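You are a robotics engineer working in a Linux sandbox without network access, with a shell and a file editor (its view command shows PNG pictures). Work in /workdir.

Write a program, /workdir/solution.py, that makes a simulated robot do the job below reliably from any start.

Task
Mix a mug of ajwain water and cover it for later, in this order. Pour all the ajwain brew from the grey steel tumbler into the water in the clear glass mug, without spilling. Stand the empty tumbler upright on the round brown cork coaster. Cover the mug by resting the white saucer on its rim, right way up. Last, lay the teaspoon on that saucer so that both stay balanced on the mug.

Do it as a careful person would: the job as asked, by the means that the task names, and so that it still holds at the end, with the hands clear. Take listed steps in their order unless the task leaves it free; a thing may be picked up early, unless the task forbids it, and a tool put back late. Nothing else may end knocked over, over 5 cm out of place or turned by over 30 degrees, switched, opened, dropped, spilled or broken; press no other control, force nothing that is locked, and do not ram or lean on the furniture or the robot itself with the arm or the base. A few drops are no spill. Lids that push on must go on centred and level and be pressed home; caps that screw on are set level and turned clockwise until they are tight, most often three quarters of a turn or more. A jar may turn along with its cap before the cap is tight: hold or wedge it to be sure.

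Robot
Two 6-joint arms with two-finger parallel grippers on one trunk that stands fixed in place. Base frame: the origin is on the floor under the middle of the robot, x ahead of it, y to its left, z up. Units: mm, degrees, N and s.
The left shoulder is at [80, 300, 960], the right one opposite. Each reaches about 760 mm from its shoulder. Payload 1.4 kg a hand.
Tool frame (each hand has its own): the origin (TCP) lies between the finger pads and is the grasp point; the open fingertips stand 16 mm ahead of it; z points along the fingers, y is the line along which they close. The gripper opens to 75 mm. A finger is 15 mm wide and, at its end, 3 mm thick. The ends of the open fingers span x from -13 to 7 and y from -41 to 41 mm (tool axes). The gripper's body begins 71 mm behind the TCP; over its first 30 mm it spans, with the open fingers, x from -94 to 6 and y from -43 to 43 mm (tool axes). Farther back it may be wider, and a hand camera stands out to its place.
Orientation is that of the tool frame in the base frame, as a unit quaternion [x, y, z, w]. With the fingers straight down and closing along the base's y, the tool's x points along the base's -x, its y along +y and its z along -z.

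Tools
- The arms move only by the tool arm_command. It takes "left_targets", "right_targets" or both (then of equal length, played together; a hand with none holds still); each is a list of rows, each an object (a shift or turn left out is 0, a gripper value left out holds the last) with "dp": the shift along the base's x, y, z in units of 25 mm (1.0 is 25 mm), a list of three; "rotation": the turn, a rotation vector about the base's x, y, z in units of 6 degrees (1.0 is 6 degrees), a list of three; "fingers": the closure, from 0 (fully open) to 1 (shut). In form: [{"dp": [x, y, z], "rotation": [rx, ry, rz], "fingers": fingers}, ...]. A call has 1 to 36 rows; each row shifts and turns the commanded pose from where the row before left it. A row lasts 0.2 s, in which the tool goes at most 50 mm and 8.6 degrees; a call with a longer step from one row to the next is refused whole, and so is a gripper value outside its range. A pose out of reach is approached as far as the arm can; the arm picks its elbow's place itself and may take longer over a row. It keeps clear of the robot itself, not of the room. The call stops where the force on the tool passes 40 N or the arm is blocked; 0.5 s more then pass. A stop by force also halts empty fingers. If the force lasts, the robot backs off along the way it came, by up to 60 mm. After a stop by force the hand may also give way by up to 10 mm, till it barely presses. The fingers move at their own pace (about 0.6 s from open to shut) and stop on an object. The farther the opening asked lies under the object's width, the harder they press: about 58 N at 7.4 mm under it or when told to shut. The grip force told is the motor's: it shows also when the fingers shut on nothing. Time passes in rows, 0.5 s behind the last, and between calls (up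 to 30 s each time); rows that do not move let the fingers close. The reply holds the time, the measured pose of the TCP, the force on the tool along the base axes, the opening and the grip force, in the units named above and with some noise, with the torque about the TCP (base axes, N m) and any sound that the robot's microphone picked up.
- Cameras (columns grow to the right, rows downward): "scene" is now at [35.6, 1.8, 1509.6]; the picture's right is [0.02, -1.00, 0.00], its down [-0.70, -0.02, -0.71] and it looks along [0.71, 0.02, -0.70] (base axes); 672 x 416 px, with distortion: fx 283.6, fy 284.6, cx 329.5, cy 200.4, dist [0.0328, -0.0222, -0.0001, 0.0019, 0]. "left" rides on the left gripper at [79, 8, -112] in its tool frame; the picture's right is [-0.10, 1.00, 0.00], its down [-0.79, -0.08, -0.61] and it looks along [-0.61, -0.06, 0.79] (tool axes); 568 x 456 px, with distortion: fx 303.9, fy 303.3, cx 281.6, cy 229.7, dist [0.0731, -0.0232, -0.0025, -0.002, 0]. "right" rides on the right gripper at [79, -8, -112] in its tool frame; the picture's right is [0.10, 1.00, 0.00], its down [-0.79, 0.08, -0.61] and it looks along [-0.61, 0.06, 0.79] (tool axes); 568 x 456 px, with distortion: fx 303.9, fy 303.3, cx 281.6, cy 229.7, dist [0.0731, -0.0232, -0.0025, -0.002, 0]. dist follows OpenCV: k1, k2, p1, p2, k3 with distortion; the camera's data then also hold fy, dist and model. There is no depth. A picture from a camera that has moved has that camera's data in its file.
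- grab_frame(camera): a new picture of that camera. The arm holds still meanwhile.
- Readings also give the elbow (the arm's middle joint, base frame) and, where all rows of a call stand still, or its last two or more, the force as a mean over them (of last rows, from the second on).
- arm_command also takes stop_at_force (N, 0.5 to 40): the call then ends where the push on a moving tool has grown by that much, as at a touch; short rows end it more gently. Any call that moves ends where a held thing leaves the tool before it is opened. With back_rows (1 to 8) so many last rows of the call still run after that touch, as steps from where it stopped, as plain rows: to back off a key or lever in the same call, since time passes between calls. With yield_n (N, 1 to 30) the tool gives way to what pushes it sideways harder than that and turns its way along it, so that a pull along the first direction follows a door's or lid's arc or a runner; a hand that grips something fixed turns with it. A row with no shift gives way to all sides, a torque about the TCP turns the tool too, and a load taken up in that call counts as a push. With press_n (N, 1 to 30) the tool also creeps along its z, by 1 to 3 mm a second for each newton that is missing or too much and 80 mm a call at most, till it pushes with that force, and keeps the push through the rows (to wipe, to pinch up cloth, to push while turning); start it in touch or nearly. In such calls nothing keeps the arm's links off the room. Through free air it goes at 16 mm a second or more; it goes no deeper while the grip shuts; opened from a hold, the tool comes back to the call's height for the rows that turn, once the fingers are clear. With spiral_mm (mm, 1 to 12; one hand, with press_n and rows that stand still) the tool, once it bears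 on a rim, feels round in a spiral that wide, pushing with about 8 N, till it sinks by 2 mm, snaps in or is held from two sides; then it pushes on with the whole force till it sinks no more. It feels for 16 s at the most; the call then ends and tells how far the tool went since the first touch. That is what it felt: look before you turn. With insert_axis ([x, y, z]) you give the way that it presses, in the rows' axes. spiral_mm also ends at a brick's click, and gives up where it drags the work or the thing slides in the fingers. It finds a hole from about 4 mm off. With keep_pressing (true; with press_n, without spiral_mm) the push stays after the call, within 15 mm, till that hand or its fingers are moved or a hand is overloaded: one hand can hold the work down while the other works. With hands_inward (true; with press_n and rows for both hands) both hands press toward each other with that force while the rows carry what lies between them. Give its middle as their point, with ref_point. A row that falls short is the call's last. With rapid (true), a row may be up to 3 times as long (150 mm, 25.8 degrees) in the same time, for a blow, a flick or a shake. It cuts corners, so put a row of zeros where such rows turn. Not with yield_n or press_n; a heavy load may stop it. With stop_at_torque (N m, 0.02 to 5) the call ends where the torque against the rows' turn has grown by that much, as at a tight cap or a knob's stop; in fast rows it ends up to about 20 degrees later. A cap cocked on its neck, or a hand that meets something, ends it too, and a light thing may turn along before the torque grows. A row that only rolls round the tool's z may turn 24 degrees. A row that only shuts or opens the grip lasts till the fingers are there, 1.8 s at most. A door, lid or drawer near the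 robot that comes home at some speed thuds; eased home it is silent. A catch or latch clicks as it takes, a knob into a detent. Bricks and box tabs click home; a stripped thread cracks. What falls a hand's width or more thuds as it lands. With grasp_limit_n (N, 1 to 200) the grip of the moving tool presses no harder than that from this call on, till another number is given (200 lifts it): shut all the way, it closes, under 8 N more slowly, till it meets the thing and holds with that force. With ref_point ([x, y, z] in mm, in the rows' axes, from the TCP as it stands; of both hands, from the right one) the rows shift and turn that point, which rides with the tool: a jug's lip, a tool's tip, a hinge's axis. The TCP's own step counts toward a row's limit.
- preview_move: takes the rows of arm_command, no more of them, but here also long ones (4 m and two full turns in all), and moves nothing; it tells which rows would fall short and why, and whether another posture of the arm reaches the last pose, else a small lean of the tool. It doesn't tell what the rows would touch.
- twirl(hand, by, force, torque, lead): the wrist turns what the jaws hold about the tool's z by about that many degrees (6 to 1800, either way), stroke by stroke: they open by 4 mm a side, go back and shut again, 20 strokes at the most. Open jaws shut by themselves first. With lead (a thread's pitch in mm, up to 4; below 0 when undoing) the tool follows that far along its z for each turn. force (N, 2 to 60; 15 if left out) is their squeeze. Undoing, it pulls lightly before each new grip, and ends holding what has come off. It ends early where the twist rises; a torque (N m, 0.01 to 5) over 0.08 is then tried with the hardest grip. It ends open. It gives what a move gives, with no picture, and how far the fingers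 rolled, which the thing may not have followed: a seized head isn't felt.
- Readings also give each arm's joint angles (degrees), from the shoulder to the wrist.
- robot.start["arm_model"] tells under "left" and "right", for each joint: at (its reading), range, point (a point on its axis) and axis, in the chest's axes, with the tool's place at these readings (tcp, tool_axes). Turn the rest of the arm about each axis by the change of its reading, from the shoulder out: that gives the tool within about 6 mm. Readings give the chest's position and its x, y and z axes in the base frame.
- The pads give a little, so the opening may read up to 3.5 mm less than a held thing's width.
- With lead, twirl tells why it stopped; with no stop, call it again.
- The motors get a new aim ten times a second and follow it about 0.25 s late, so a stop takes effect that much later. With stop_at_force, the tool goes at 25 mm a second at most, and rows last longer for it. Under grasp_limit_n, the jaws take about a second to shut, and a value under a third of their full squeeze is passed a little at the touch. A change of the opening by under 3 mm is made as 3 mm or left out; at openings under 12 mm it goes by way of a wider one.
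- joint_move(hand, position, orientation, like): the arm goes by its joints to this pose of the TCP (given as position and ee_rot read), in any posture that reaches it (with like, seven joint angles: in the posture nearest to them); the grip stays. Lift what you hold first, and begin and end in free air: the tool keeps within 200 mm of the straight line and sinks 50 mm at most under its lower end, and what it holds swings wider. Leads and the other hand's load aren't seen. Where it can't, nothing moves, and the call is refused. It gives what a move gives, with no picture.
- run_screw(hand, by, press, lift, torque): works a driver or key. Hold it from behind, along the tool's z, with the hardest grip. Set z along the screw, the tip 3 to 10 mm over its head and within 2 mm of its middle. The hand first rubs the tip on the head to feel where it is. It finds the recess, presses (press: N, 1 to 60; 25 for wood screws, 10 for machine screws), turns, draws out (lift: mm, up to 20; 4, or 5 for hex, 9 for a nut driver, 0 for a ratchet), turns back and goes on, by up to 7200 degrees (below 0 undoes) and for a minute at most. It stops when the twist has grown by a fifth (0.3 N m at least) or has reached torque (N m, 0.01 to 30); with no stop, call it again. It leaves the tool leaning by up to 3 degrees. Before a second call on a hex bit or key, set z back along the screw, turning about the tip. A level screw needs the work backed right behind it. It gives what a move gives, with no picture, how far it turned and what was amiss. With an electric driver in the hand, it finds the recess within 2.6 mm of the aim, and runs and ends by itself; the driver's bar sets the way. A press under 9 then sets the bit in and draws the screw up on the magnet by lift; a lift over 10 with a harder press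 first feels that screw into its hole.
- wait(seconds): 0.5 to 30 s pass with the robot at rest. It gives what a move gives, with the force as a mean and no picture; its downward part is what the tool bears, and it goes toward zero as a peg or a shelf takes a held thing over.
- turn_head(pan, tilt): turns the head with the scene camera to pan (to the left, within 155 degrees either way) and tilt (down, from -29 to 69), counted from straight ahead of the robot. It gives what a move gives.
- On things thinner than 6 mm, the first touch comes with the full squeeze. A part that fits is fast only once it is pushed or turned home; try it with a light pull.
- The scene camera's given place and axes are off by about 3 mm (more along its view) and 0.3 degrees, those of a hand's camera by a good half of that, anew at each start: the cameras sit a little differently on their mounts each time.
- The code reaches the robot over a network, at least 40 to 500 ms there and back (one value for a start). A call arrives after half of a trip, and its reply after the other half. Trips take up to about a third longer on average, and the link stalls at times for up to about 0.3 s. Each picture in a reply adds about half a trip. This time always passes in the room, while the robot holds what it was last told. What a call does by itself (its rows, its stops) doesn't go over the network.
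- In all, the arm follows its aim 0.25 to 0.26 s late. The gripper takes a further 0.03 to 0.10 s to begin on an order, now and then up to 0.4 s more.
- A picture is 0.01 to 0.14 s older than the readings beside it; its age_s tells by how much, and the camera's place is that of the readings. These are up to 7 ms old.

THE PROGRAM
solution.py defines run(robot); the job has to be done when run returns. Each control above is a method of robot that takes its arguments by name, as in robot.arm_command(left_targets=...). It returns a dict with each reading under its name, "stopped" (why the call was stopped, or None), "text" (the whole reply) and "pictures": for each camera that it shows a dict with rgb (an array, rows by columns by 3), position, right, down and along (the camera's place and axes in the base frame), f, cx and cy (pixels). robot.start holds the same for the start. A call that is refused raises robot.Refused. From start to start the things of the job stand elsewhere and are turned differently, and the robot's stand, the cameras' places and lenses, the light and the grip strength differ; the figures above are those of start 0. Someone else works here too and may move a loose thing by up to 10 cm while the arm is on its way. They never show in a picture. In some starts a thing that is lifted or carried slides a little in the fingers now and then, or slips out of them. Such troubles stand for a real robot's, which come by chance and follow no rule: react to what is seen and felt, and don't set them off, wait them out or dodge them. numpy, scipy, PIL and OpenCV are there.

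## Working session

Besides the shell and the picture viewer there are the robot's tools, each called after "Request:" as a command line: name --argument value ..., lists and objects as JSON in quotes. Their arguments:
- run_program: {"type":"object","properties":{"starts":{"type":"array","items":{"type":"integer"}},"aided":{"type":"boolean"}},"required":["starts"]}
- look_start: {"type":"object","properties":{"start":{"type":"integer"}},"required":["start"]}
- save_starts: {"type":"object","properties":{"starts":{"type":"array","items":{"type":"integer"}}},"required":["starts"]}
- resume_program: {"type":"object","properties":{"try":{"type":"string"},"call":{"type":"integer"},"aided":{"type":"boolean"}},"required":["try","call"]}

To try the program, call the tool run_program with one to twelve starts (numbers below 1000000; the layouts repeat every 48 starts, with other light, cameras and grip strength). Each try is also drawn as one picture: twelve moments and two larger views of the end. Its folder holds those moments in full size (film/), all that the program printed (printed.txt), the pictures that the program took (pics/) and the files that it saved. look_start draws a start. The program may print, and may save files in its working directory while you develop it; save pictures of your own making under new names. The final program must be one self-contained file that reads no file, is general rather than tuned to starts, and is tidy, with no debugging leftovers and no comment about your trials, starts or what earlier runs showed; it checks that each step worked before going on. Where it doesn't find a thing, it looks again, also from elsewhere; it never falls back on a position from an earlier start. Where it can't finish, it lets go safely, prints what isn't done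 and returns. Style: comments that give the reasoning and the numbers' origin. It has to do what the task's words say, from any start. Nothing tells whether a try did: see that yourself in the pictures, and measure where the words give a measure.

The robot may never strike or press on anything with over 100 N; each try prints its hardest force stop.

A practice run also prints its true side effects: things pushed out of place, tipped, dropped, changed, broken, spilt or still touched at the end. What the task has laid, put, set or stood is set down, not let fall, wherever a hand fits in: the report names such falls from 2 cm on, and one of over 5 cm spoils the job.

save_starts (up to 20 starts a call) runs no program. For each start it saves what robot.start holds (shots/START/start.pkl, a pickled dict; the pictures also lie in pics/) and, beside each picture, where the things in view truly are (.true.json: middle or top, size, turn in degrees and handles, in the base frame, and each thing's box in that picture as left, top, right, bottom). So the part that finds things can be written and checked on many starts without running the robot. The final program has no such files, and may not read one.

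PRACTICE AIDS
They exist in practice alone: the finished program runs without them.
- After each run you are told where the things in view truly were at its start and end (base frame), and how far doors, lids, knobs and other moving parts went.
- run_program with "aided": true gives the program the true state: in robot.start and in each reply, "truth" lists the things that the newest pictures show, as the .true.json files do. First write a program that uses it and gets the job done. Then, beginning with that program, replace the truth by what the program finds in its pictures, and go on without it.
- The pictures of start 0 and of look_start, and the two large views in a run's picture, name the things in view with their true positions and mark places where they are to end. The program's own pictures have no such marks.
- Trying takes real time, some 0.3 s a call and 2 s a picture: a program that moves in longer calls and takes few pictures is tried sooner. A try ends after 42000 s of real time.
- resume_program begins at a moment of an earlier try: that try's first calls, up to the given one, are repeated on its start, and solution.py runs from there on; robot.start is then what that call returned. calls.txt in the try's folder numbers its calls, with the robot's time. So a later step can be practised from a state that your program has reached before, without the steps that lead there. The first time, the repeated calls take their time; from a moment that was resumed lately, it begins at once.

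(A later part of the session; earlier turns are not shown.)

```bash
cd /workdir; cat src/p3.py; cat src/p4.py
```

```text
# ---------------------------------------------------------------- moving an arm

def mesh(*counts):
    """Weights that turn the eight corners of a block into a lattice of points through it."""
    weights = np.ones((1, 1))
    for count in counts:
        share = np.linspace(0, 1, count)
        weights = np.kron(weights, np.column_stack([1 - share, share]))
    return weights


def between(first, last, count):
    """Poses on the straight way from one to another, turning evenly."""
    step = step_of(inverse(first) @ last)
    return first @ nudge(np.linspace(0, 1, count)[:, None] * step)


def strides(poses):
    """The length of each step of a path; a degree counts as 4 mm."""
    steps = step_of(inverse(poses[:-1]) @ poses[1:])
    return np.maximum(length(steps[:, :3]), 4 * length(steps[:, 3:]))


class Arm:
    """Moves one arm to true poses: past its joints' errors and friction, and clear of the things."""

    STICTION = np.array([0.25, 0.7, 0.75, 0.65, 0.3, 0.3])     # how far a joint's aim must lead it
    SOFTNESS = np.array([0.72, 0.72, 0.72, 5.7, 5.7, 5.7])     # degrees that a joint gives per N m
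    LATTICE = mesh(4, 4, 3)

    def __init__(self, robot, world, hand):
        self.robot, self.world, self.hand = robot, world, hand
        self.chain = world.chain[hand]
        self.command = self.chain.frames(self.posture)[-1]      # rows are steps from this pose
        self.bearing = np.zeros(6)                              # its lead that holds up the load
        self.reply = robot.start

    @property
    def posture(self):
        return self.world.posture[self.hand]

    @property
    def pose(self):
        return self.world.tool(self.hand)

    @property
    def opening(self):
        return self.world.opening[self.hand]

    @property
    def held(self):
        return next((name for name, holder in self.world.holder.items() if holder == self.hand), None)

    def heading(self, pose):
        """The direction from the shoulder to a pose."""
        return bearing(place(pose) - self.chain.base)

    def solve(self, poses):
        return self.chain.true_posture(poses, self.world.part(self.hand), self.world.load[self.hand])

    def poses(self, postures):
        return self.chain.true_pose(postures, self.world.part(self.hand), self.world.load[self.hand])

    def droop(self, posture):
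        """How far the held thing's weight pulls the joints from their aim."""
        if not self.held:
            return np.zeros(6)
        frames = np.array(self.chain.frames(posture))
        middle = place(frames[6] @ self.world.grip(self.held) @ shift(0, 0, 0.4 * DRUMS[self.held][0][2]))
        axes = frames[range(6), :3, [2, 1, 1, 1, 2, 0]]
        torques = np.cross(middle - place(frames[:6]), [0, 0, -self.world.load[self.hand] / 1000])
        return self.SOFTNESS * (torques * axes).sum(1)

    def send(self, rows, **options):
        self.reply = self.robot.arm_command(**{self.hand + "_targets": rows}, **options)
        self.world.read(self.reply)
        if self.held and self.opening < LEAST_WIDTH[self.held]:
            raise Slipped(f"the {self.held} slipped out of the fingers")

    def fingers(self, opening, **options):
        self.send([{"fingers": 1 - opening / OPEN}] * 2, **options)

    def follow(self, path, pace, **options):
        """Runs along postures at up to pace mm a row, easing in and out. A joint sticks until its aim
        leads it by a certain angle, so that lead is added in the direction in which it is to go."""
        path = np.vstack([self.posture, path])
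        along = np.r_[0, np.cumsum(strides(self.chain.frames(path)[-1]) + 1e-6)]
        calls = int(along[-1] / (20 * pace)) + 1
        for start, end in itertools.pairwise(np.linspace(0, along[-1], calls + 1)):
            count = int(1.6 * (end - start) / pace) + 2
            stations = start + (end - start) * (1 - np.cos(np.linspace(0, np.pi, count + 1))) / 2
            postures = np.column_stack([np.interp(stations, along, joint) for joint in path.T])
            lead = self.chain.solve(self.command)[0] - self.posture - self.bearing
            low, high = np.minimum(lead, -self.STICTION), np.maximum(lead, self.STICTION)
            rows = []
            for before, posture in itertools.pairwise(postures):
                lead = np.clip(lead + 6 * (posture - before), low, high)
                self.bearing = -self.droop(posture)
                command = self.chain.frames(posture + lead + self.bearing)[-1]
                rotation = step_of(command @ inverse(self.command))[3:]
                rows.append({"dp": ((place(command) - place(self.command)) / 25).tolist(),
                             "rotation": (rotation / 6).tolist()})
                self.command = command
            self.send(rows + [{"dp": [0, 0, 0]}], **options)
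            if self.reply["stopped"]:
                return

    def line(self, pose, pace=8, **options):
        self.follow(self.solve(between(self.pose, pose, 12))[0][1:], pace, **options)

    def settle(self, pose, within=1.5):
        for _ in range(6):
            if strides(np.stack([self.pose, pose]))[0] < within:
                break
            self.follow(self.solve(pose)[0], 8)

    # ------------------------------------------------------------ keeping clear

    def other_arm(self):
        """Points that fill the other arm and what it holds, ready for asking distances."""
        world, hand = self.world, "right" if self.hand == "left" else "left"
        points = [(mesh(6, 4, 4) @ world.body(hand, world.posture[hand], world.opening[hand])).reshape(-1, 3)]
        points += [carry(world.pose(name), hull(name)) for name in world.anchor if world.holder[name] == hand]
        return KDTree(np.vstack(points))

    def gaps(self, postures, other_arm, opening=None, grip=None, skip=()):
        """For each posture, how far the arm with what it holds is from the worktop (first) and from
        each thing, the mug's handle and the other arm."""
        world = self.world
        corners = world.body(self.hand, postures, self.opening if opening is None else opening)
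        points = (self.LATTICE @ corners).reshape(len(postures), -1, 3)
        name, in_hand = grip or (self.held, self.held and world.grip(self.held))
        if name:
            points = np.concatenate([points, carry(self.poses(postures) @ in_hand, hull(name))], 1)
        gaps = [np.where(points[..., 0] > 280, points[..., 2] - COUNTER, 100)]     # the worktop begins farther out
        gaps += [world.gap(other, points) for other in world.anchor if other not in (name, *skip)]
        if "mug" in world.anchor:                    # its handle, wherever it points
            gaps.append(world.gap("mug", points, [(0, 62, 78)]))
        gaps.append(other_arm.query(points[:, ::5], distance_upper_bound=150)[0] - 50)
        return np.stack([gap.min(1) for gap in gaps], 1)

    def travel(self, pose, pace=30, margin=25):
        """Goes to a pose, if need be by way of points above and behind both ends."""
        ends = np.stack([self.pose, pose])
        goal, slack = self.solve(pose)
        if slack < -0.5:
            raise Trouble(f"the {self.hand} arm does not reach that far")
        other_arm = self.other_arm()
        end_gaps = self.gaps(np.stack([self.posture, goal]), other_arm)

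        def leg(first, last):
            """The postures between two poses, or None if the way is not clear."""
            count = int(strides(np.stack([first, last]))[0] / 15) + 2
            if self.held:                            # what is held must stay level
                postures, slack = self.solve(between(first, last, count))
            else:
                postures, slack = self.solve(np.stack([first, last]))
                postures = np.linspace(*postures, count)
            # Close to its ends a way may be as tight as they are.
            away = length(place(self.poses(postures))[:, None] - place(ends))
            need = np.minimum(margin, (end_gaps + 0.25 * away[..., None] - 2).min(1))
            return postures if slack.min() > -1.5 and (self.gaps(postures, other_arm) > need).all() else None

        back, up = grid([0, 50, 110, 200], [0, 40, 90, 140, 190])
        ways = []
        for end in ends:
            heading = np.radians(self.heading(end))
            vias = shift(-back * np.cos(heading), -back * np.sin(heading), up) @ end
            ways.append([(via, postures) for via in vias if (postures := leg(end, via)) is not None])

        def detour(pair):
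            return strides(np.stack([ends[0], pair[0][0], pair[1][0], ends[1]])).sum()

        for (first, out), (last, back_in) in sorted(itertools.product(*ways), key=detour):
            across = leg(first, last)
            if across is not None:
                return self.follow(np.vstack([out, across, back_in[::-1]]), pace)
        raise Trouble(f"no free way for the {self.hand} arm")

    def best(self, poses, cost, room=30, extra=None, **how):
        """The cheapest of many sequences of poses that the arm can follow clear of the things: its
        cost (infinite if there is none) and index. Less room than asked for, or a joint near its limit, adds to the cost."""
        postures, slack = self.solve(poses)
        slack = slack.min(1)
        cost = np.where(slack > 0.3, cost + 2 * np.maximum(10 - slack, 0), np.inf)
        winner, lowest, other_arm = None, np.inf, self.other_arm()
        for index in np.argsort(cost):
            if cost[index] >= lowest:
                break
            gaps = self.gaps(postures[index], other_arm, **how)
            total = cost[index] + 3 * max(room - gaps[:, 1:].min(), 0) + (extra(poses[index]) if extra else 0)
            if gaps[:, 0].min() > -2 and gaps[:, 1:].min() > 0.15 * room and total < lowest:
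                winner, lowest = index, total
        return lowest, winner


# ---------------------------------------------------------------- how things are held and moved

WEIGHT = {"tumbler": 1.4, "saucer": 1.6, "teaspoon": 0.2}
EMPTY_TUMBLER = 0.7
SQUEEZE = {"tumbler": 30, "saucer": 50, "teaspoon": 40}
JAWS = {"tumbler": OPEN, "saucer": 22, "teaspoon": 30}       # opening on the way in
LEAST_WIDTH = {"tumbler": 50, "saucer": 0.8, "teaspoon": 1.5}
MOST_WIDTH = {"tumbler": 72, "saucer": 10, "teaspoon": 14}
# From where the fingers come in and to where they withdraw, in the tool frame.
STAND_OFF = {"tumbler": shift(14, 0, -61), "saucer": shift(0, 0, -45), "teaspoon": shift(-30, 0, -35)}
IN_HAND = {"tumbler": [2, 2, 2, 2, 2, 0], "saucer": [3, 3, 2, 4, 5, 0], "teaspoon": [0] * 6}
RELAY = 60                                                   # the cost of setting a thing down for a new grip


def grips(name):
    """Ways to hold a thing: the tool's poses in the thing's frame, and how poor each is."""
    if name == "tumbler":
        # From the side, with its axis 10 mm beyond the TCP so that the fingers pass behind the lip. A
        # flatter hand reaches farther, but must grip higher to keep its camera off the worktop.
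        return shift([-10, -11, -13], 0, [46, 61, 68]) @ aim(0, np.array([25.0, 18, 14])), np.array([0, 15, 40])
    if name == "saucer":
        # By the rim, along its slope, the lower fingertip just over the worktop.
        return shift(-73, 0, 20) @ aim(0, 28, np.array([90.0, -90])), np.zeros(2)
    # By the edges of the handle, from behind or from over the bowl, the fingertips on the worktop.
    x, heading, pitch = grid([-50, -30, -10, 8], [0, 180], [39, 50, 70])
    tips = 16 * np.sin(np.radians(pitch)) + 7 * np.cos(np.radians(pitch))
    return shift(x, 0, tips) @ aim(heading, pitch), np.abs(x + 5) / 4 + np.abs(pitch - 50) / 5


def at(pose):
    """The upright pose at the same place."""
    return shift(*place(pose))


TILTS = np.array([0.0, 25, 45, 60, 75, 90, 106])


def pouring(tilt, height):
    """The tumbler's pose over the mug, as it tips toward x about its lip. The lip sinks and comes in
    as the wall below it swings clear; it stays short of the middle, as the stream runs forward."""
    inward = np.interp(tilt, [0, 45, 75], [-50, -20, -12])
    over = np.interp(tilt, [0, 25, 45, 60, 75], [100, 75, 28, 8, 0])
    return shift(inward, 0, 90 + height + over) @ turn("y", tilt) @ shift(-37, 0, -93)


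class Job:
    def __init__(self, robot):
        self.robot, self.world = robot, World(robot.start)
        self.arms = {hand: Arm(robot, self.world, hand) for hand in SIDES}
        self.calibrated = set()
        self.picture = None

    # ------------------------------------------------------------ looking

    def look(self, camera):
        """Takes a picture and follows every known thing in it; tells which were seen."""
        world = self.world
        self.picture = world.develop(camera, self.robot.grab_frame(camera=camera)["pictures"][camera])
        return {name: world.check(self.picture, name) for name in DRUMS if name in world.anchor}

    def sees(self, camera, name):
        return self.look(camera).get(name) or self.world.find(self.picture, name)

    def park(self, arm):
        side = SIDES[arm.hand]
        if not arm.held:
            arm.travel(shift(220, 480 * side, 1050) @ aim(48 * side, 75))

    def locate(self, name, arm=None):
        """Makes sure where a thing is now. Tells whether it still is where it was thought to be."""
        before = name in self.world.anchor and self.world.pose(name)
        if not any(self.sees(camera, name) for camera in ([arm.hand] if arm else []) + ["scene"]):
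            helper = next(other for other in self.arms.values() if other is not arm and not other.held)
            self.calibrate(helper)
            found = self.view(helper, name, 40, distance=220) and self.sees(helper.hand, name)
            self.park(helper)
            if not found:
                raise Trouble(f"cannot find the {name}")
        return before is not False and length(place(before) - place(self.world.pose(name))) < 8

    def view(self, arm, name, pitch, roll=0, distance=130):
        """Points the fingers, and so the hand camera, at a thing from some way off, if there is room."""
        world = self.world
        target = at(world.pose(name)) @ shift(0, 0, DRUMS[name][0][2])
        swing, steeper, less, farther = grid([-45, -30, -15, 0, 15, 30, 45], [-25, -15, -8, 0, 10, 20],
                                             [0, 0.5] if roll else [0], [0, 40, 80, 130, 200, 280])
        poses = target @ aim(arm.heading(target) + swing, pitch + steeper, roll * (1 - less))
        poses = poses @ shift(0, 0, -distance - farther)
        cost = np.abs(swing) / 2 + np.abs(steeper) + 60 * less + farther / 5
        cost[place(poses)[:, 2] < COUNTER + 70] = np.inf
        points, other_arm = carry(world.pose(name), hull(name)[::3]), arm.other_arm()

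        def hidden(pose):
            sight = np.linspace(points, place(pose[0] @ world.seat[arm.hand]), 20)[1:]
            blocked = other_arm.query(sight, distance_upper_bound=30)[0] < 20
            for other in set(world.anchor) - {name}:
                blocked |= world.gap(other, sight) < -2
            return 200 * blocked.any(0).mean()

        index = arm.best(poses[:, None], cost, room=60, extra=hidden)[1]
        if index is not None:
            arm.travel(poses[index])
        return index is not None

    def calibrate(self, arm):
        """Some views of the things in different postures tell the arm's errors."""
        if arm.hand not in self.calibrated:
            self.calibrated.add(arm.hand)
            near = sorted(("saucer", "coaster", "tumbler", "mug"),
                          key=lambda name: length(place(self.world.pose(name)) - arm.chain.base))
            for name, pitch, roll in zip(near[::-1], (35, 45, 45, 60), (0, 70, -70, 0)):
                if self.view(arm, name, pitch, roll):
                    self.look(arm.hand)

    # ------------------------------------------------------------ planning

    def plan_pick(self, arm, name, grip):
        """The cost of taking a thing with this grip, and the best tool pose for it."""
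        pose = self.world.pose(name)
        swing = np.arange(-90.0, 91, 5) * (name != "teaspoon")
        tools = (pose if name == "teaspoon" else at(pose) @ turn("z", arm.heading(pose) + swing)) @ grip
        tools = tools.reshape(-1, 4, 4)
        cost, index = arm.best(np.stack([tools @ STAND_OFF[name], tools], 1), np.abs(swing[:len(tools)]) / 6,
                               opening=JAWS[name], skip=[name])
        return cost, index is not None and tools[index]

    def plan_goal(self, arm, name, grip, goals):
        """The cost of the best of the goals with this grip, and that goal. Each is a sequence of the
        thing's poses."""
        poses, costs, how = goals(arm)
        cost, index = arm.best(poses @ grip, costs, grip=(name, inverse(grip)), **how)
        return cost, index

    def over_mug(self, arm):
        mug = at(self.world.pose("mug"))
        swing, spin, sense, height = grid(np.arange(-60, 61, 10), [50, 60, 70, 80, 90, 100], [1, -1], [16, 24, 34, 46])
        toward = arm.heading(mug) + swing - sense * spin
        poses = (mug @ turn("z", toward))[:, None] @ pouring(TILTS, height[:, None]) @ turn("z", sense * spin)[:, None]
        # Tipping away from the robot keeps the tumbler off what stands behind the mug.
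        cost = height - 16 + np.abs(swing) / 6 + np.abs(spin - 80) / 3 + 25 * np.maximum(-np.cos(np.radians(toward)), 0)
        cost += 12 * (sense == SIDES[arm.hand])        # from its own side the arm hides less
        self.pours = toward, height, sense * spin
        return poses, cost, dict(room=12, opening=66)

    def on_coaster(self, arm):
        coaster = at(self.world.pose("coaster"))
        swing, short = grid(np.arange(-60, 61, 6), [0, 4, 8, 12, 16, 20, 24])
        down = coaster @ turn("z", arm.heading(coaster)) @ shift(-short, 0, 6) @ turn("z", swing)
        cost = np.abs(swing) / 6 + short * (2 + short / 4)
        return np.stack([down @ shift(-60, 0, 15), down], 1), cost, dict(room=20, opening=OPEN, skip=["coaster"])

    def on_mug(self, arm):
        mug = at(self.world.pose("mug"))
        swing = np.arange(-90.0, 91, 5)
        down = mug @ turn("z", arm.heading(mug) + swing) @ shift(0, 0, 89)
        return np.stack([down @ shift(-10, 0, 25), down], 1), np.abs(swing) / 6, dict(room=6, opening=10, skip=["mug"])

    def on_saucer(self, arm):
        saucer = at(self.world.pose("saucer"))
        yaw, short, tip = grid(np.arange(0, 360, 10), [0, 8, 16, 24], [-8, -4, 0, 5, 10, 15])
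        down = saucer @ turn("z", arm.heading(saucer)) @ shift(-short) @ turn("z", yaw) @ shift(-8) @ turn("y", tip)
        # Down until the handle's end or the bowl's underside meets the dish.
        feet = carry(down, [[-72, 0, 1], [-45, 0, 4], [48, 0, 0], [66, 0, 5]]) - place(saucer)
        dish = np.interp(length(feet[..., :2]), [30, 75, 76], [5, 19, -50])
        drop = feet[..., 2] - dish
        down = shift(0, 0, 1 - drop.min(1)) @ down
        cost = short * 1.5 + np.abs(tip - 5) * 1.5
        return np.stack([shift(0, 0, 22) @ down, down], 1), cost, dict(room=10, opening=20, skip=["saucer", "mug"])

    def aside(self, name):
        """Goals for setting a thing down where both arms reach it."""
        def goals(arm):
            x, y, yaw = grid([500, 530, 560], np.arange(-120, 121, 30), np.arange(0, 360, 15))
            down = shift(x, y, COUNTER) @ turn("z", yaw)
            cost = (x - 500) / 6 + np.abs(y) / 10 + np.abs(wrap(yaw)) * (0.6 if name == "teaspoon" else 0.05)
            return np.stack([shift(0, 0, 25) @ down, down], 1), cost, dict(room=50, opening=JAWS[name])
        return goals

    def choose(self, name, goals, later=None):
        """The arm and grip with which a thing is best taken to one of the goals, and their cost."""
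        options = []
        for arm in self.arms.values():
            for grip, poor in zip(*grips(name)):
                pick = self.plan_pick(arm, name, grip)[0]
                if np.isfinite(pick):
                    cost = poor + pick + self.plan_goal(arm, name, grip, goals)[0]
                    if later:
                        cost += min(self.plan_goal(arm, name, grip, later)[0], RELAY)
                    options.append((cost, arm, grip))
        return min(options, key=lambda option: option[0], default=(np.inf, None, None))

    # ------------------------------------------------------------ handling

    def pick(self, arm, name, grip):
        """Takes a thing. Gives up, with the hand clear, if it has been moved or the grip fails."""
        world = self.world
        for other in self.arms.values():
            if other is not arm:
                self.park(other)
        self.calibrate(arm)
        arm.fingers(JAWS[name])
        self.view(arm, name, 60 if name == "teaspoon" else 45, bearing(grip[2, :2] * [-1, 1]) * (name == "saucer") * -0.6)
        if not self.locate(name, arm):
            return False
        cost, tool = self.plan_pick(arm, name, grip)
        if tool is False:
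            return False
        relative = inverse(world.pose(name)) @ tool
        arm.travel(tool @ STAND_OFF[name])
        if not self.locate(name, arm):
            return False
        tool = (world.pose(name) @ relative)
        arm.settle(tool @ STAND_OFF[name], 4)
        arm.line(tool)
        arm.settle(tool, 2)
        self.note("in", name, arm, tool)
        arm.fingers(0, grasp_limit_n=SQUEEZE[name])
        self.note("shut", name, arm, tool)
        if not LEAST_WIDTH[name] < arm.opening < MOST_WIDTH[name]:
            self.let_go(arm, name)
            return False
        world.put(name, arm.pose @ inverse(grip), IN_HAND[name], arm.hand)
        world.load[arm.hand] = self.weight[name]
        up = shift(0, 0, 30) @ arm.pose
        arm.line(up)
        self.note("lifted", name, arm, up)
        self.check_grip(arm)
        return True

    def check_grip(self, arm):
        """Looks how the held thing sits in the fingers now."""
        name = arm.held
        self.world.put(name, self.world.pose(name), IN_HAND[name], arm.hand)
        return self.look(arm.hand)[name]

    def let_go(self, arm, name):
        arm.fingers(JAWS[name])
        arm.line(arm.pose @ STAND_OFF[name])

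    def fetch(self, name, goals, later=None):
        """Gets a thing into a hand that can take it to the goals, if need be by way of the other hand."""
        for _ in range(6):
            cost, arm, grip = self.choose(name, goals, later)
            ideal = min(poor + self.plan_goal(other, name, hold, goals)[0]
                        for other in self.arms.values() for hold, poor in zip(*grips(name)))
            print("fetch", name, cost, ideal, arm and arm.hand)
            if cost < ideal + RELAY + (RELAY if later else 0):
                if self.pick(arm, name, grip):
                    return arm
            else:
                cost, arm, grip = self.choose(name, self.aside(name))
                if not np.isfinite(cost + ideal):
                    raise Trouble(f"neither arm can take the {name} to its place")
                if self.pick(arm, name, grip):
                    self.set_down(arm, self.aside(name))
        raise Trouble(f"could not get hold of the {name}")

    def held_plan(self, arm, goals):
        grip = inverse(self.world.grip(arm.held))
        cost, index = self.plan_goal(arm, arm.held, grip, goals)
        if index is None:
            raise Trouble(f"the {arm.held} cannot be taken to its place")
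        return index

    def set_down(self, arm, goals, base=None):
        """Sets the held thing down at the best of the goals and withdraws."""
        world, name = self.world, arm.held
        for _ in range(4):
            index = self.held_plan(arm, goals)
            over = goals(arm)[0][index][0]
            arm.travel(over @ inverse(world.grip(name)), 20)
            self.check_grip(arm)
            if base is None or self.locate(base, arm):
                break
        down = goals(arm)[0][index][1]
        tool = down @ inverse(world.grip(name))
        arm.line(shift(0, 0, 8) @ tool)
        arm.settle(shift(0, 0, 8) @ tool, 2)
        self.note("over", name, arm, shift(0, 0, 8) @ tool)
        arm.line(shift(0, 0, -2) @ tool, 4)
        self.note("down", name, arm, tool)
        world.load[arm.hand] = 0.0
        arm.follow(arm.posture, 4)
        self.note("rest", name, arm, tool)
        world.put(name, down, [4, 4, 1, 1, 1, 0])
        self.let_go(arm, name)
        self.note("left", name, arm, tool @ STAND_OFF[name])

    # ------------------------------------------------------------ the steps

    def pour(self):
        world = self.world
        arm = self.fetch("tumbler", self.over_mug, self.on_coaster)
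        for _ in range(4):
            index = self.held_plan(arm, self.over_mug)
            toward, height, spin = (values[index] for values in self.pours)
            print("pour", toward, height, spin)

            def tools(tilts):
                return (at(world.pose("mug")) @ turn("z", toward) @ pouring(tilts, height) @ turn("z", spin)
                        @ inverse(world.grip("tumbler")))

            arm.travel(tools(0.0), 20)
            self.check_grip(arm)
            if self.locate("mug", arm):
                break
        arm.follow(arm.solve(tools(np.linspace(0, 40, 9)))[0], 14)
        arm.settle(tools(40.0), 3)
        self.note("tilt 40", "tumbler", arm, tools(40.0))
        for first, last in ((40, 62), (62, 84), (84, TILTS[-1])):
            world.load[arm.hand] = np.interp(last, [60, 95], [WEIGHT["tumbler"], EMPTY_TUMBLER])
            arm.follow(arm.solve(tools(np.linspace(first, last, 9)))[0], 5)
            self.note("tilt %d" % last, "tumbler", arm, tools(float(last)))
        self.robot.wait(seconds=3)
        self.weight["tumbler"] = EMPTY_TUMBLER
        arm.follow(arm.solve(tools(np.linspace(TILTS[-1], 0, 22)))[0], 16)
        self.check_grip(arm)

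    def stand_tumbler(self):
        arm = self.arms[self.world.holder["tumbler"]]
        here = self.plan_goal(arm, "tumbler", inverse(self.world.grip("tumbler")), self.on_coaster)[0]
        ideal = min(poor + self.plan_goal(other, "tumbler", hold, self.on_coaster)[0]
                    for other in self.arms.values() for hold, poor in zip(*grips("tumbler")))
        print("stand", here, ideal)
        if here > ideal + RELAY:
            self.set_down(arm, self.aside("tumbler"))
            arm = self.fetch("tumbler", self.on_coaster)
        self.set_down(arm, self.on_coaster, "coaster")

    def cover_mug(self):
        self.set_down(self.fetch("saucer", self.on_mug), self.on_mug, "mug")

    def lay_spoon(self):
        self.set_down(self.fetch("teaspoon", self.on_saucer), self.on_saucer, "saucer")

    def note(self, *_):
        pass


def run(robot):
    job = Job(robot)
    job.weight = dict(WEIGHT)
    for arm in job.arms.values():
        if place(arm.pose)[2] < 1000:
            arm.line(shift(0, 0, 1030 - place(arm.pose)[2]) @ arm.pose, 25)
        job.park(arm)
    robot.turn_head(pan=0, tilt=48)
    for name in DRUMS:
        job.locate(name)
    job.pour()
    job.stand_tumbler()
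    job.cover_mug()
    job.lay_spoon()
    for arm in job.arms.values():
        job.park(arm)
    print(job.look("scene"))
```

```bash
cd /workdir; cat dev/sim.py dev/lib.py dev/wrap.py dev/wrap2.py dev/mk.sh dev/tile.py; ls runs; ls runs/010*; cat shots/0/pics/000_scene.true.json | head -60
```

```text
"""offline: perfect arms, no pictures; exercises the planning on the saved layouts"""
import lib; from lib import *
import traceback
class Fake:
    class Refused(Exception): pass
    def __init__(s,start): s.start=start; s.cmd={h:read_pose(start,h) for h in SIDES}; s.w={h:75. for h in SIDES}; s.rows=0; s.calls=0; s.want=None
    def rep(s):
        r={'stopped':None}
        for h in SIDES: r[h+'_position']=place(s.cmd[h]); r[h+'_ee_rot']=Rotation.from_matrix(s.cmd[h][:3,:3]).as_quat(); r[h+'_grip_width']=s.w[h]
        return r
    def arm_command(s,left_targets=None,right_targets=None,**k):
        h='left' if left_targets else 'right'; rows=left_targets or right_targets; assert len(rows)<=36,len(rows); s.calls+=1; s.rows+=len(rows)
        for row in rows:
            dp=25*np.array(row.get('dp',[0,0,0])); ro=6*np.array(row.get('rotation',[0,0,0])); assert length(dp)<50 and length(ro)<8.6,(dp,ro)
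            p=place(s.cmd[h])+dp; s.cmd[h]=nudge(np.r_[0,0,0,ro])@s.cmd[h]; s.cmd[h][:3,3]=p
            if 'fingers' in row: s.w[h]=75*(1-row['fingers']) or {'tumbler':64.5,'saucer':3,'teaspoon':6}[s.want]
        return s.rep()
    def wait(s,**k): return s.rep()
    def turn_head(s,**k): return s.rep()
Arm.STICTION=Arm.STICTION*0; Arm.SOFTNESS=Arm.SOFTNESS*0
def go(seed,jitter=0):
    d,T=shot(seed); f=Fake(d); out=[]; rng=np.random.default_rng(seed)
    def look(self,camera):
        return {n:True for n in DRUMS}
    init=Job.__init__
    def sees(self,camera,name):
        if name not in self.world.anchor: self.world.put(name,T[name],ON_WORKTOP)
        return True
    Job.look=look; Job.sees=sees
    def pick(self,arm,name,grip):
        f.want=name; g=np.argmin(abs(grips(name)[0]-grip).sum((1,2))); out.append('%s:%s%d'%(name[:3],arm.hand[0].upper(),g)); return _pick(self,arm,name,grip)
    Job.pick=pick
    lib.print=lambda *a: out.append('(%s)'%' '.join('%.0f'%x if isinstance(x,float) else str(x) for x in a if not isinstance(x,(str,dict))))
    t=time.time()
    try: run(f)
    except Exception as e: out.append('FAIL '+repr(e)+' @'+'>'.join(fr.name for fr in traceback.extract_tb(e.__traceback__)[2:]))
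    print(seed,'%.0fs'%(time.time()-t),f.calls,f.rows//5,' '.join(out),flush=True)
_pick=Job.pick
if __name__=='__main__':
    for s in eval(sys.argv[1]): go(s)
import sys,pickle,time,json,glob,os
src=''.join(open(f'/workdir/src/p{i}.py').read() for i in (1,2,3,4) if os.path.exists(f'/workdir/src/p{i}.py'))
open('/tmp/sol.py','w').write(src)
exec(compile(src,'/tmp/sol.py','exec'))
np.set_printoptions(precision=2,suppress=True,linewidth=200)
TN={'saucer':'saucer','coaster':'coaster','tumbler':'steel tumbler','mug':'rim of the glass mug','teaspoon':'teaspoon'}
def truth(lst):
    T={t['name']:t for t in lst}; o={}
    for n,k in TN.items():
        if k in T:
            c=T[k].get('centre') or T[k]['top']; z=T[k]['foot_top_z'][0] if 'foot_top_z' in T[k] else c[2]-90
            o[n]=shift(c[0],c[1],z)@turn('z',T[k]['yaw'] if n=='teaspoon' else 0)
    return o
def shot(s):
    return pickle.load(open(f'/workdir/shots/{s}/start.pkl','rb')), truth(json.load(open(f'/workdir/shots/{s}/pics/000_scene.true.json'))['things'])
def draw(w,pic,names=None,z=1):
    im=np.clip(255*(pic.rgb[...,::-1]/255)**.7,0,255).astype(np.uint8); im[pic.free<.5]//=2; im[...,0][pic.free<.5]+=30
    im=cv2.resize(im,None,fx=z,fy=z,interpolation=cv2.INTER_CUBIC)
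    for n in names or w.anchor:
        if n=='teaspoon': pts=np.vstack([spoon_handle(0),spoon_bowl(24,16)]); px=pic.pixels(carry(inverse(w.eye(pic))@w.pose(n),pts))
        else: pts,px,_,_=w.project(pic,n,looks(n,place(inverse(w.pose(n))@w.eye(pic))),w.state)
        v=w.visible(pic,n,carry(w.pose(n),pts))
        for p,k in zip(px,v):
            if abs(p).max()<2000: cv2.circle(im,tuple(int(round((a+.5)*z-.5)) for a in p),1,(0,255,0) if k else (0,0,255),-1)
    return im
def mosaic(ims,n,out='/workdir/dev/t.png'):
    h=max(i.shape[0] for i in ims);w=max(i.shape[1] for i in ims)
    ims=[cv2.copyMakeBorder(i,0,h-i.shape[0],0,w-i.shape[1],0) for i in ims]
    while len(ims)%n: ims.append(np.zeros_like(ims[0]))
    cv2.imwrite(out,np.vstack([np.hstack(ims[i:i+n]) for i in range(0,len(ims),n)]))
def load(run):
    """start and calls of a run, with pictures put back"""
    if not os.path.isdir(run): run=glob.glob('/workdir/runs/'+run+'*')[0]
    s,log=pickle.load(open(run+'/log.pkl','rb')); files=sorted(f for f in glob.glob(run+'/pics/*.png') if not os.path.basename(f).startswith('000'))
    for k,kw,r in log:
        if k=='grab_frame':
            f=files.pop(0); assert f.endswith(kw['camera']+'.png'),f
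            r['pictures'][kw['camera']]['rgb']=cv2.imread(f)[...,::-1]; r['file']=os.path.basename(f)[:-4]
    return s,log
def frames(run,names=('saucer','coaster','tumbler','mug')):
    """runs the filter over a run's pictures, things starting from the truth; yields before each picture's fits"""
    s,log=load(run); w=World(s); T=truth(s['truth']); T.update(truth(next(r for k,_,r in log if k=='grab_frame')['truth']))
    for n in T: w.put(n,T[n],[1,1,.3,.1,.1,0])
    for k,kw,r in log:
        if k=='grab_frame':
            pic=w.develop(kw['camera'],r['pictures'][kw['camera']]); yield w,pic,r
            for n in names: w.fit(pic,n)
        elif isinstance(r,dict): w.read(r)
def rectify(w,pic,pose,half=60,lo=-15,hi=110,z=5):
    """view of the vertical plane through a thing, facing the eye"""
    e=place(inverse(pose)@w.eye(pic)); F=pose@turn('z',bearing(-e))
    y,h=np.meshgrid(np.arange(half,-half,-1/z),np.arange(hi,lo,-1/z)); X=np.stack([0*y,y,h],-1)
    uv=pic.pixels(carry(inverse(w.eye(pic))@F,X.reshape(-1,3))).reshape(y.shape+(2,))
    return np.clip(255*(sample(pic.rgb,uv)[...,::-1]/255)**.6,0,255).astype(np.uint8),length(e[:2]),e[2]


# ---- development wrapper
import pickle as _pk, traceback as _tb
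np.set_printoptions(precision=1, suppress=True, linewidth=200)
_TN={'saucer':'saucer','coaster':'coaster','tumbler':'steel tumbler','mug':'rim of the glass mug','teaspoon':'teaspoon'}
class _Proxy:
    def __init__(s, r): s.r=r; s.start=r.start; s.Refused=r.Refused; s.log=[]; s.truth=r.start.get('truth',[]); s.clock=0
    def __getattr__(s, k):
        def f(**kw):
            try: rep=getattr(s.r,k)(**kw)
            except s.r.Refused as e:
                s.log.append((k,kw,('refused',str(e)))); print('REFUSED',k,e); raise
            small={a:b for a,b in rep.items() if a!='pictures'}
            small['pictures']={c:{a:b for a,b in p.items() if a!='rgb'} for c,p in rep.get('pictures',{}).items()}
            s.log.append((k,kw,small)); s.clock=rep.get('clock',s.clock)
            if rep.get('truth'): s.truth=rep['truth']
            extra=[l for l in rep['text'].split('\n') if l.split(':')[0] not in rep and l.strip() and l!='taken']
            if rep['stopped'] or extra: print('   [%d] %s stopped=%s %s'%(len(s.log),k,rep['stopped'],' / '.join(extra)[:300]))
            return rep
        return f
def tr(robot,name):
    for t in robot.truth:
        if t['name']==_TN[name]: return '%s c=%s z=%s tilt=%s yaw=%s'%(name,t.get('centre') or t.get('top'),t.get('foot_top_z'),t.get('tilt'),t.get('yaw'))+str({k:v for k,v in t.items() if k not in('name','centre','top','size','yaw','tilt','foot_top_z','box','handles')} or '')
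    return name+' not in truth'
_run=run
_out=open('dev.txt','w'); _print=print
def print(*a): _print(*a,file=_out,flush=True)
def run(robot):
    p=_Proxy(robot)
    try: _run(p)
    except Exception: print(_tb.format_exc()); _print(_tb.format_exc()[-200:])
    _pk.dump((robot.start,p.log),open('log.pkl','wb'))
def _note(self, what, name, arm, tool):
    r=self.robot
    if r.truth: r.grab_frame(camera=arm.hand)
    e=step_of(arm.pose@inverse(tool)); e[:3]=place(arm.pose)-place(tool)
    P=self.world.pose(name); c=place(P@shift(0,0,DRUMS[name][0][2]/2))
    lead=arm.chain.solve(arm.command)[0]-arm.posture-arm.bearing
    print('%4d %-7s %s err %s w %.1f lead %s | est %s %.0f | %s'%(r.clock,what,arm.hand[0],e,arm.opening,lead,c,lean(P),tr(r,name) if r.truth else ''))
Job.note=_note
_look=Job.look
def _look2(self,camera):
    w=self.world; q={}; chk=w.check
    def check(p,n):
        w.last=None; r=chk(p,n)
        if r is not None: q[n]='%s%s%s'%(n[:3],'+' if r else '-',('%.2f/%.0f'%w.last) if w.last else '')
        return r
    w.check=check; out=_look(self,camera); del w.check
    o='     look %-5s %s'%(camera,' '.join(q.values()))
    for n in w.anchor:
        if w.holder[n]==camera and out[n]: o+=' grip %s'%step_of(inverse(w.grip(n)))[:3]+' %s'%w.part(n)
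    last=self.__dict__.setdefault('_t',{})
    for t in self.robot.truth:
        c=np.array(t.get('centre') or t['top'])
        if t['name'] in last and length(c-last[t['name']])>2 and not any(w.holder.get(n) and _TN[n]==t['name'] for n in _TN): o+=' MOVED %s %s'%(t['name'],c-last[t['name']])
        last[t['name']]=c
    print(o); return out
Job.look=_look2
cd /workdir; cat src/p1.py src/p2.py src/p3.py src/p4.py dev/wrap.py dev/wrap2.py > solution.py; python -c "import ast;ast.parse(open('solution.py').read())"
import cv2,sys,numpy as np,os
out,n,sc=sys.argv[1],int(sys.argv[2]),float(sys.argv[3])
ims=[]
for f in sys.argv[4:]:
    im=cv2.imread(f)
    if sc!=1: im=cv2.resize(im,None,fx=sc,fy=sc,interpolation=cv2.INTER_CUBIC if sc>1 else cv2.INTER_AREA)
    cv2.putText(im,os.path.basename(f)[:-4],(5,18),0,0.55,(0,255,255),1)
    ims.append(im)
h=max(i.shape[0] for i in ims);w=max(i.shape[1] for i in ims)
ims=[cv2.copyMakeBorder(i,0,h-i.shape[0],0,w-i.shape[1],0) for i in ims]
while len(ims)%n: ims.append(np.zeros_like(ims[0]))
cv2.imwrite(out,np.vstack([np.hstack(ims[i:i+n]) for i in range(0,len(ims),n)]))
004_start0
005_start0
006_start0
006_start8
007_start0
007_start13
007_start4
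008_start0
009_start0
010_start0
calls.txt
film
film.png
log.pkl
pics
printed.txt
solution.py
{"time_s": 0.0, "things": [{"name": "steel tumbler", "centre": [496.0, 105.0, 957.0], "size": [76.0, 74.0, 93.0], "yaw": -104.0, "tilt": 0, "foot_top_z": [910.0, 1003.0], "box": [273, 206, 305, 249]}, {"name": "glass mug", "centre": [638.0, -82.0, 955.0], "size": [108.0, 77.0, 90.0], "yaw": 169.0, "tilt": 0, "foot_top_z": [910.0, 1000.0], "handles": [[589.0, -72.0, 966.0]], "box": [348, 168, 377, 207]}, {"name": "coaster", "centre": [643.0, 210.0, 913.0], "size": [100.0, 100.0, 6.0], "yaw": -127.0, "tilt": 0, "foot_top_z": [910.0, 916.0], "box": [246, 188, 280, 212]}, {"name": "saucer", "centre": [598.0, -252.0, 920.0], "size": [150.0, 148.0, 20.0], "yaw": -147.0, "tilt": 0, "foot_top_z": [910.0, 930.0], "box": [395, 191, 450, 230]}, {"name": "rim of the glass mug", "top": [653.0, -85.0, 1000.0], "size": [78.0, 78.0], "yaw": -23.0}, {"name": "teaspoon", "centre": [401.0, -230.0, 918.0], "size": [149.0, 32.0, 15.0], "yaw": 153.0, "tilt": 0, "foot_top_z": [910.0, 925.0], "handles": [[420.0, -239.0, 917.0]], "box": [417, 251, 438, 300]}, {"name": "kitchen scale tare button", "centre": [628.0, 409.0, 929.0], "handles": [[628.0, 409.0, 931.0]], "moves": "slides", "axis": [0.0, 0.0, -1.0], "now": -0.0, "shut_open": [0.0, 2.0], "box": [190, 197, 197, 201]}]}
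```

View /workdir/start0/pics/000_scene.png

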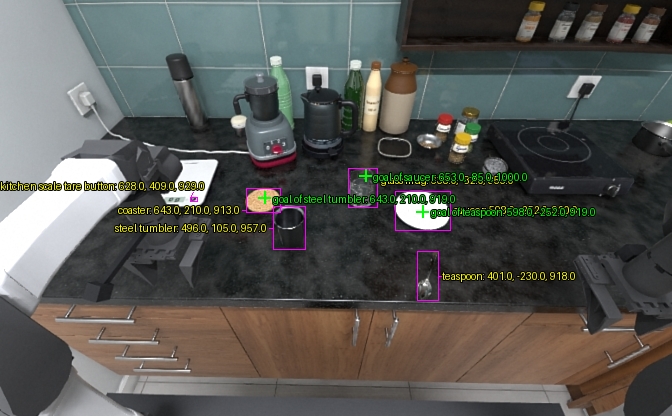

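```bash
cd /workdir; sh dev/mk.sh
```

```text
(no output)
```

Request:
run_program --starts '[0]' --aided true

```text
start 0: the program ran to its end; ended at 302 s after 117 calls; force stops 0; side effects: none; picture: runs/011_start0/film.png
truly, at the start (base frame, mm): steel tumbler middle [496.0, 105.0, 957.0], turned -104.0 degrees; glass mug middle [638.0, -82.0, 955.0], turned 169.0 degrees; coaster middle [643.0, 210.0, 913.0], turned -127.0 degrees; saucer middle [598.0, -252.0, 920.0], turned -147.0 degrees; rim of the glass mug top [653.0, -85.0, 1000.0], turned -23.0 degrees; teaspoon middle [401.0, -230.0, 918.0], turned 153.0 degrees; kitchen scale tare button middle [628.0, 409.0, 929.0], slid to -0.0 (shut 0.0, open 2.0)
truly, at the end (base frame, mm): steel tumbler middle [643.0, 212.0, 963.0], turned -86.0 degrees; glass mug middle [638.0, -82.0, 955.0], turned 168.0 degrees; coaster middle [643.0, 210.0, 913.0], turned -127.0 degrees; saucer middle [654.0, -84.0, 1008.0], turned -144.0 degrees; rim of the glass mug top [653.0, -85.0, 1000.0], turned -24.0 degrees; teaspoon middle [401.0, -230.0, 918.0], turned 153.0 degrees; kitchen scale tare button middle [628.0, 409.0, 929.0], slid to -0.0 (shut 0.0, open 2.0)
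truly, parts that move: kitchen scale tare button slides from 0 (shut) to 2 (open) mm: -0 at the start, -0 to -0 on the way, -0 at the end; grinder dial turns from 0 (shut) to 144 (open) degrees: 0 at the start, 0 to 0 on the way, 0 at the end; kettle switch turns from 0 (shut) to 14 (open) degrees: 0 at the start, 0 to 0 on the way, 0 at the end; top drawer slides from 0 (shut) to 475 (open) mm: 0 at the start, 0 to 0 on the way, 0 at the end; kettle lid turns from 0 (shut) to 82 (open) degrees: -0 at the start, -0 to -0 on the way, -0 at the end
   if not self.locate(name, arm):
           ~~~~~~~~~~~^^^^^^^^^^^
  File "solution.py", line 856, in locate
    raise Trouble(f"cannot find the {name}")
<run_path>.Trouble: cannot find the teaspoon
```

```bash
cd /workdir; cat runs/011_start0/dev.txt | cut -c1-260
```

```text
     look scene 
     look scene sau+1.00/0
     look scene sau+1.00/0 coa+1.00/0
     look scene sau+1.00/0 coa+1.00/0 tum+0.96/2
     look scene sau+1.00/0 coa+1.00/0 tum+0.94/2 mug+0.94/1
fetch tumbler 28.350863404123608 11.333333333333334 left
     look left  sau+1.00/1
     look left  sau+1.00/2 mug+0.72/5
     look left  coa+0.96/4
     look left  sau+1.00/1 coa+0.96/4 tum+1.00/2 mug+0.87/2
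     look left  sau+1.00/1 coa+0.96/3 tum+1.00/1 mug+0.85/0
     look left  sau+0.96/4 coa+0.71/1 tum+0.78/4 mug-0.39/6
  65 in      l err [ 0.5 -0.9  0.5 -0.1 -0.2 -0.1] w 75.0 lead [-0.3  0.6 -0.7 -0.3  0.5 -0.3] | est [490.9 110.1 956.6] 0 | tumbler c=[496.0, 105.0, 957.0] z=[910.0, 1003.0] tilt=0 yaw=-104.0
  67 shut    l err [ 0.6 -0.9  0.4 -0.2 -0.1  0.1] w 63.9 lead [-0.2  0.5 -0.7 -0.3  0.3 -0.1] | est [490.9 110.1 956.6] 0 | tumbler c=[498.0, 104.0, 958.0] z=[909.0, 1006.0] tilt=2 yaw=-102.0
  70 lifted  l err [ 1.8  0.7  3.1 -0.1 -0.2  0.3] w 63.9 lead [ 0.1 -0.7 -0.2  0.3 -0.3  0.1] | est [493.2 110.  989.5] 0 | tumbler c=[499.0, 103.0, 990.0] z=[942.0, 1038.0] tilt=2 yaw=-102.0
     look left  sau+1.00/1 tum+0.87/3 mug-0.30/5 grip [-13.5   0.4  59.6] [-0.1 -0.5  0.9 -0.   2.5  0. ]
pour 47.325537832425056 24.0 -80.0
     look left  tum+0.74/0 grip [-13.3   0.4  59.6] [ 0.5 -0.2  0.2 -0.2 -0.7  0. ]
     look left  tum+0.81/0 grip [-13.3   0.4  59.6] [ 0.7 -0.2  0.2 -0.2 -0.9  0. ]
     look scene sau+1.00/0 coa+1.00/0 tea+
     look right coa-0.00/0 mug-0.47/3
     look right sau+1.00/3 mug+0.98/0
     look right tum+0.84/1 mug+0.87/0
     look right sau+1.00/7 mug+0.82/4 MOVED jar lid [ 65. -52.   0.]
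     look right coa+0.99/11 tum+0.92/7 mug+0.77/4 MOVED jar lid [-65.  52.   0.]
 128 tilt 40 l err [ 1.3  1.4  0.7 -0.1 -0.1  0.2] w 63.9 lead [ 0.1 -0.6  0.5 -0.3 -0.3 -0.2] | est [ 597.2 -137.1 1052.2] 40 | tumbler c=[597.0, -145.0, 1051.0] z=[984.0, 1119.0] tilt=40 yaw=-106.0
 135 tilt 62 l err [ 0.   0.6 -2.7 -0.1  0.1 -0.1] w 63.9 lead [ 0.2  0.7  0.   0.  -0.1 -0.2] | est [ 600.9 -132.3 1038.6] 62 | tumbler c=[600.0, -140.0, 1039.0] z=[973.0, 1104.0] tilt=62 yaw=-93.0
 143 tilt 84 l err [-0.8  2.  -3.9  0.3  0.   0.2] w 63.8 lead [ 0.2  1.4 -1.   0.2 -0.5 -0.6] | est [ 608.2 -122.2 1051.4] 84 | tumbler c=[607.0, -131.0, 1052.0] z=[998.0, 1106.0] tilt=84 yaw=-60.0
 150 tilt 106 l err [ -0.5   0.5 -10.5   0.5   1.1  -0.2] w 63.8 lead [ 0.2  1.1 -0.2 -0.6 -0.2 -0.7] | est [ 618.9 -112.2 1061.2] 106 | tumbler c=[618.0, -121.0, 1062.0] z=[1002.0, 1122.0] tilt=106 yaw=-11.0
     look left  tum+0.79/1 grip [-13.6   0.2  59.6] [-0.9  0.1 -0.1 -0.2  1.   0. ]
stand 0.0 0.0
     look left  coa-0.28/0 tum+0.83/0 grip [-13.7   0.   59.6] [ 0.6 -0.3  0.1 -0.4 -0.5  0. ]
     look left  coa-0.33/0 tum+0.81/0 grip [-13.7   0.   59.6] [ 0.7 -0.3  0.1 -0.4 -0.6  0. ]
     look scene sau+1.00/0 coa+1.00/0 mug+0.91/0 tea+
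 184 over    l err [-0.6 -1.2  1.1  0.1  0.1 -0.1] w 63.8 lead [-0.1  0.9 -0.6  0.3  0.2  0.2] | est [637.5 215.9 971.7] 0 | tumbler c=[642.0, 211.0, 970.0] z=[922.0, 1019.0] tilt=2 yaw=-87.0
 186 down    l err [ 0.8  1.4  1.4 -0.1 -1.   0.2] w 63.8 lead [ 0.1  1.1  0.4  0.5 -0.4 -0.3] | est [639.2 218.4 964.2] 1 | tumbler c=[644.0, 211.0, 963.0] z=[916.0, 1011.0] tilt=1 yaw=-86.0
 188 rest    l err [ 0.8  1.3  1.4 -0.2 -0.9  0.1] w 63.8 lead [ 0.1  1.1  0.4  0.3 -0.2 -0.2] | est [639.1 218.3 964.3] 1 | tumbler c=[644.0, 211.0, 963.0] z=[916.0, 1011.0] tilt=1 yaw=-86.0
 194 left    l err [-1.6  2.1 -1.2 -0.4 -0.5  0.1] w 74.8 lead [-0.  -0.4  0.3 -0.8 -0.1 -0. ] | est [638.1 217.  962.6] 0 | tumbler c=[643.0, 212.0, 963.0] z=[916.0, 1009.0] tilt=0 yaw=-86.0
fetch saucer 1.6666666666666667 0.0 left
     look left  sau+1.00/2 tea- MOVED steel tumbler [62. -8. -9.]
     look left  sau+1.00/4
 224 in      l err [ 0.6 -0.2 -0.7 -0.1  0.2 -0. ] w 21.8 lead [ 0.2  1.1 -0.7  0.5 -0.2 -0.2] | est [ 596.5 -246.4  920.2] 0 | saucer c=[598.0, -252.0, 920.0] z=[910.0, 930.0] tilt=0 yaw=-147.0
 226 shut    l err [ 2.7 -1.9  4.7 -0.9 -0.3  0.2] w 1.4 lead [ 0.2  1.  -0.2  0.9 -0.2  0.1] | est [ 596.5 -246.4  920.2] 0 | saucer c=[599.0, -253.0, 922.0] z=[907.0, 937.0] tilt=3 yaw=-147.0
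 229 lifted  l err [-1.3  4.3 -9.8  0.9  1.   0.1] w 1.4 lead [ 0.1 -0.6 -2.1  0.7 -0.2  0.3] | est [ 597.8 -243.4  943.3] 1 | saucer c=[597.0, -249.0, 934.0] z=[911.0, 956.0] tilt=7 yaw=-147.0
     look left  sau-0.32/8
     look left  sau-0.35/9 mug+0.98/2
     look left  sau-0.37/8 mug+0.95/1
 245 over    l err [ 1.1  0.6  1.  -0.  -0.1 -0.1] w 1.2 lead [ 0.1  0.9 -0.4  0.6  0.4  0.4] | est [ 651.9  -77.9 1017.7] 0 | saucer c=[654.0, -83.0, 1011.0] z=[991.0, 1031.0] tilt=6 yaw=-144.0
 247 down    l err [ 1.  -2.4  5.5 -1.1 -1.3  0. ] w 1.2 lead [-0.1  1.3  0.5  0.9  0.4  0.2] | est [ 652.1  -81.  1016.2] 2 | saucer c=[656.0, -84.0, 1011.0] z=[995.0, 1027.0] tilt=4 yaw=-144.0
 249 rest    l err [ 0.6 -2.3  4.  -0.9 -1.3 -0.1] w 1.2 lead [-0.1  1.2  0.2  1.   0.3  0. ] | est [ 651.6  -80.9 1014.5] 2 | saucer c=[655.0, -84.0, 1010.0] z=[996.0, 1024.0] tilt=3 yaw=-144.0
 254 left    l err [-1.2  0.5 -3.8 -0.3 -0.7 -0.1] w 22.3 lead [ 0.2 -0.4 -0.4  0.1 -0.4  0.2] | est [ 650.9  -78.4 1008.5] 0 | saucer c=[654.0, -84.0, 1008.0] z=[996.0, 1020.0] tilt=1 yaw=-144.0
fetch teaspoon 20.45 20.45 right
     look right coa+1.00/5 tum+0.78/2 tea+ MOVED saucer [ 12. -11.  -9.]
     look right sau-0.33/3 mug+0.73/2
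     look scene sau+1.00/2 coa+1.00/0 tum+0.93/5 mug+0.98/0
     look left  
Traceback (most recent call last):
  File "solution.py", line 1165, in run
    try: _run(p)
         ~~~~^^^
  File "solution.py", line 1131, in run
    job.lay_spoon()
    ~~~~~~~~~~~~~^^
  File "solution.py", line 1112, in lay_spoon
    self.set_down(self.fetch("teaspoon", self.on_saucer), self.on_saucer, "saucer")
                  ~~~~~~~~~~^^^^^^^^^^^^^^^^^^^^^^^^^^^^
  File "solution.py", line 1026, in fetch
    if self.pick(arm, name, grip):
       ~~~~~~~~~^^^^^^^^^^^^^^^^^
  File "solution.py", line 988, in pick
    if not self.locate(name, arm):
           ~~~~~~~~~~~^^^^^^^^^^^
  File "solution.py", line 856, in locate
    raise Trouble(f"cannot find the {name}")
<run_path>.Trouble: cannot find the teaspoon
```

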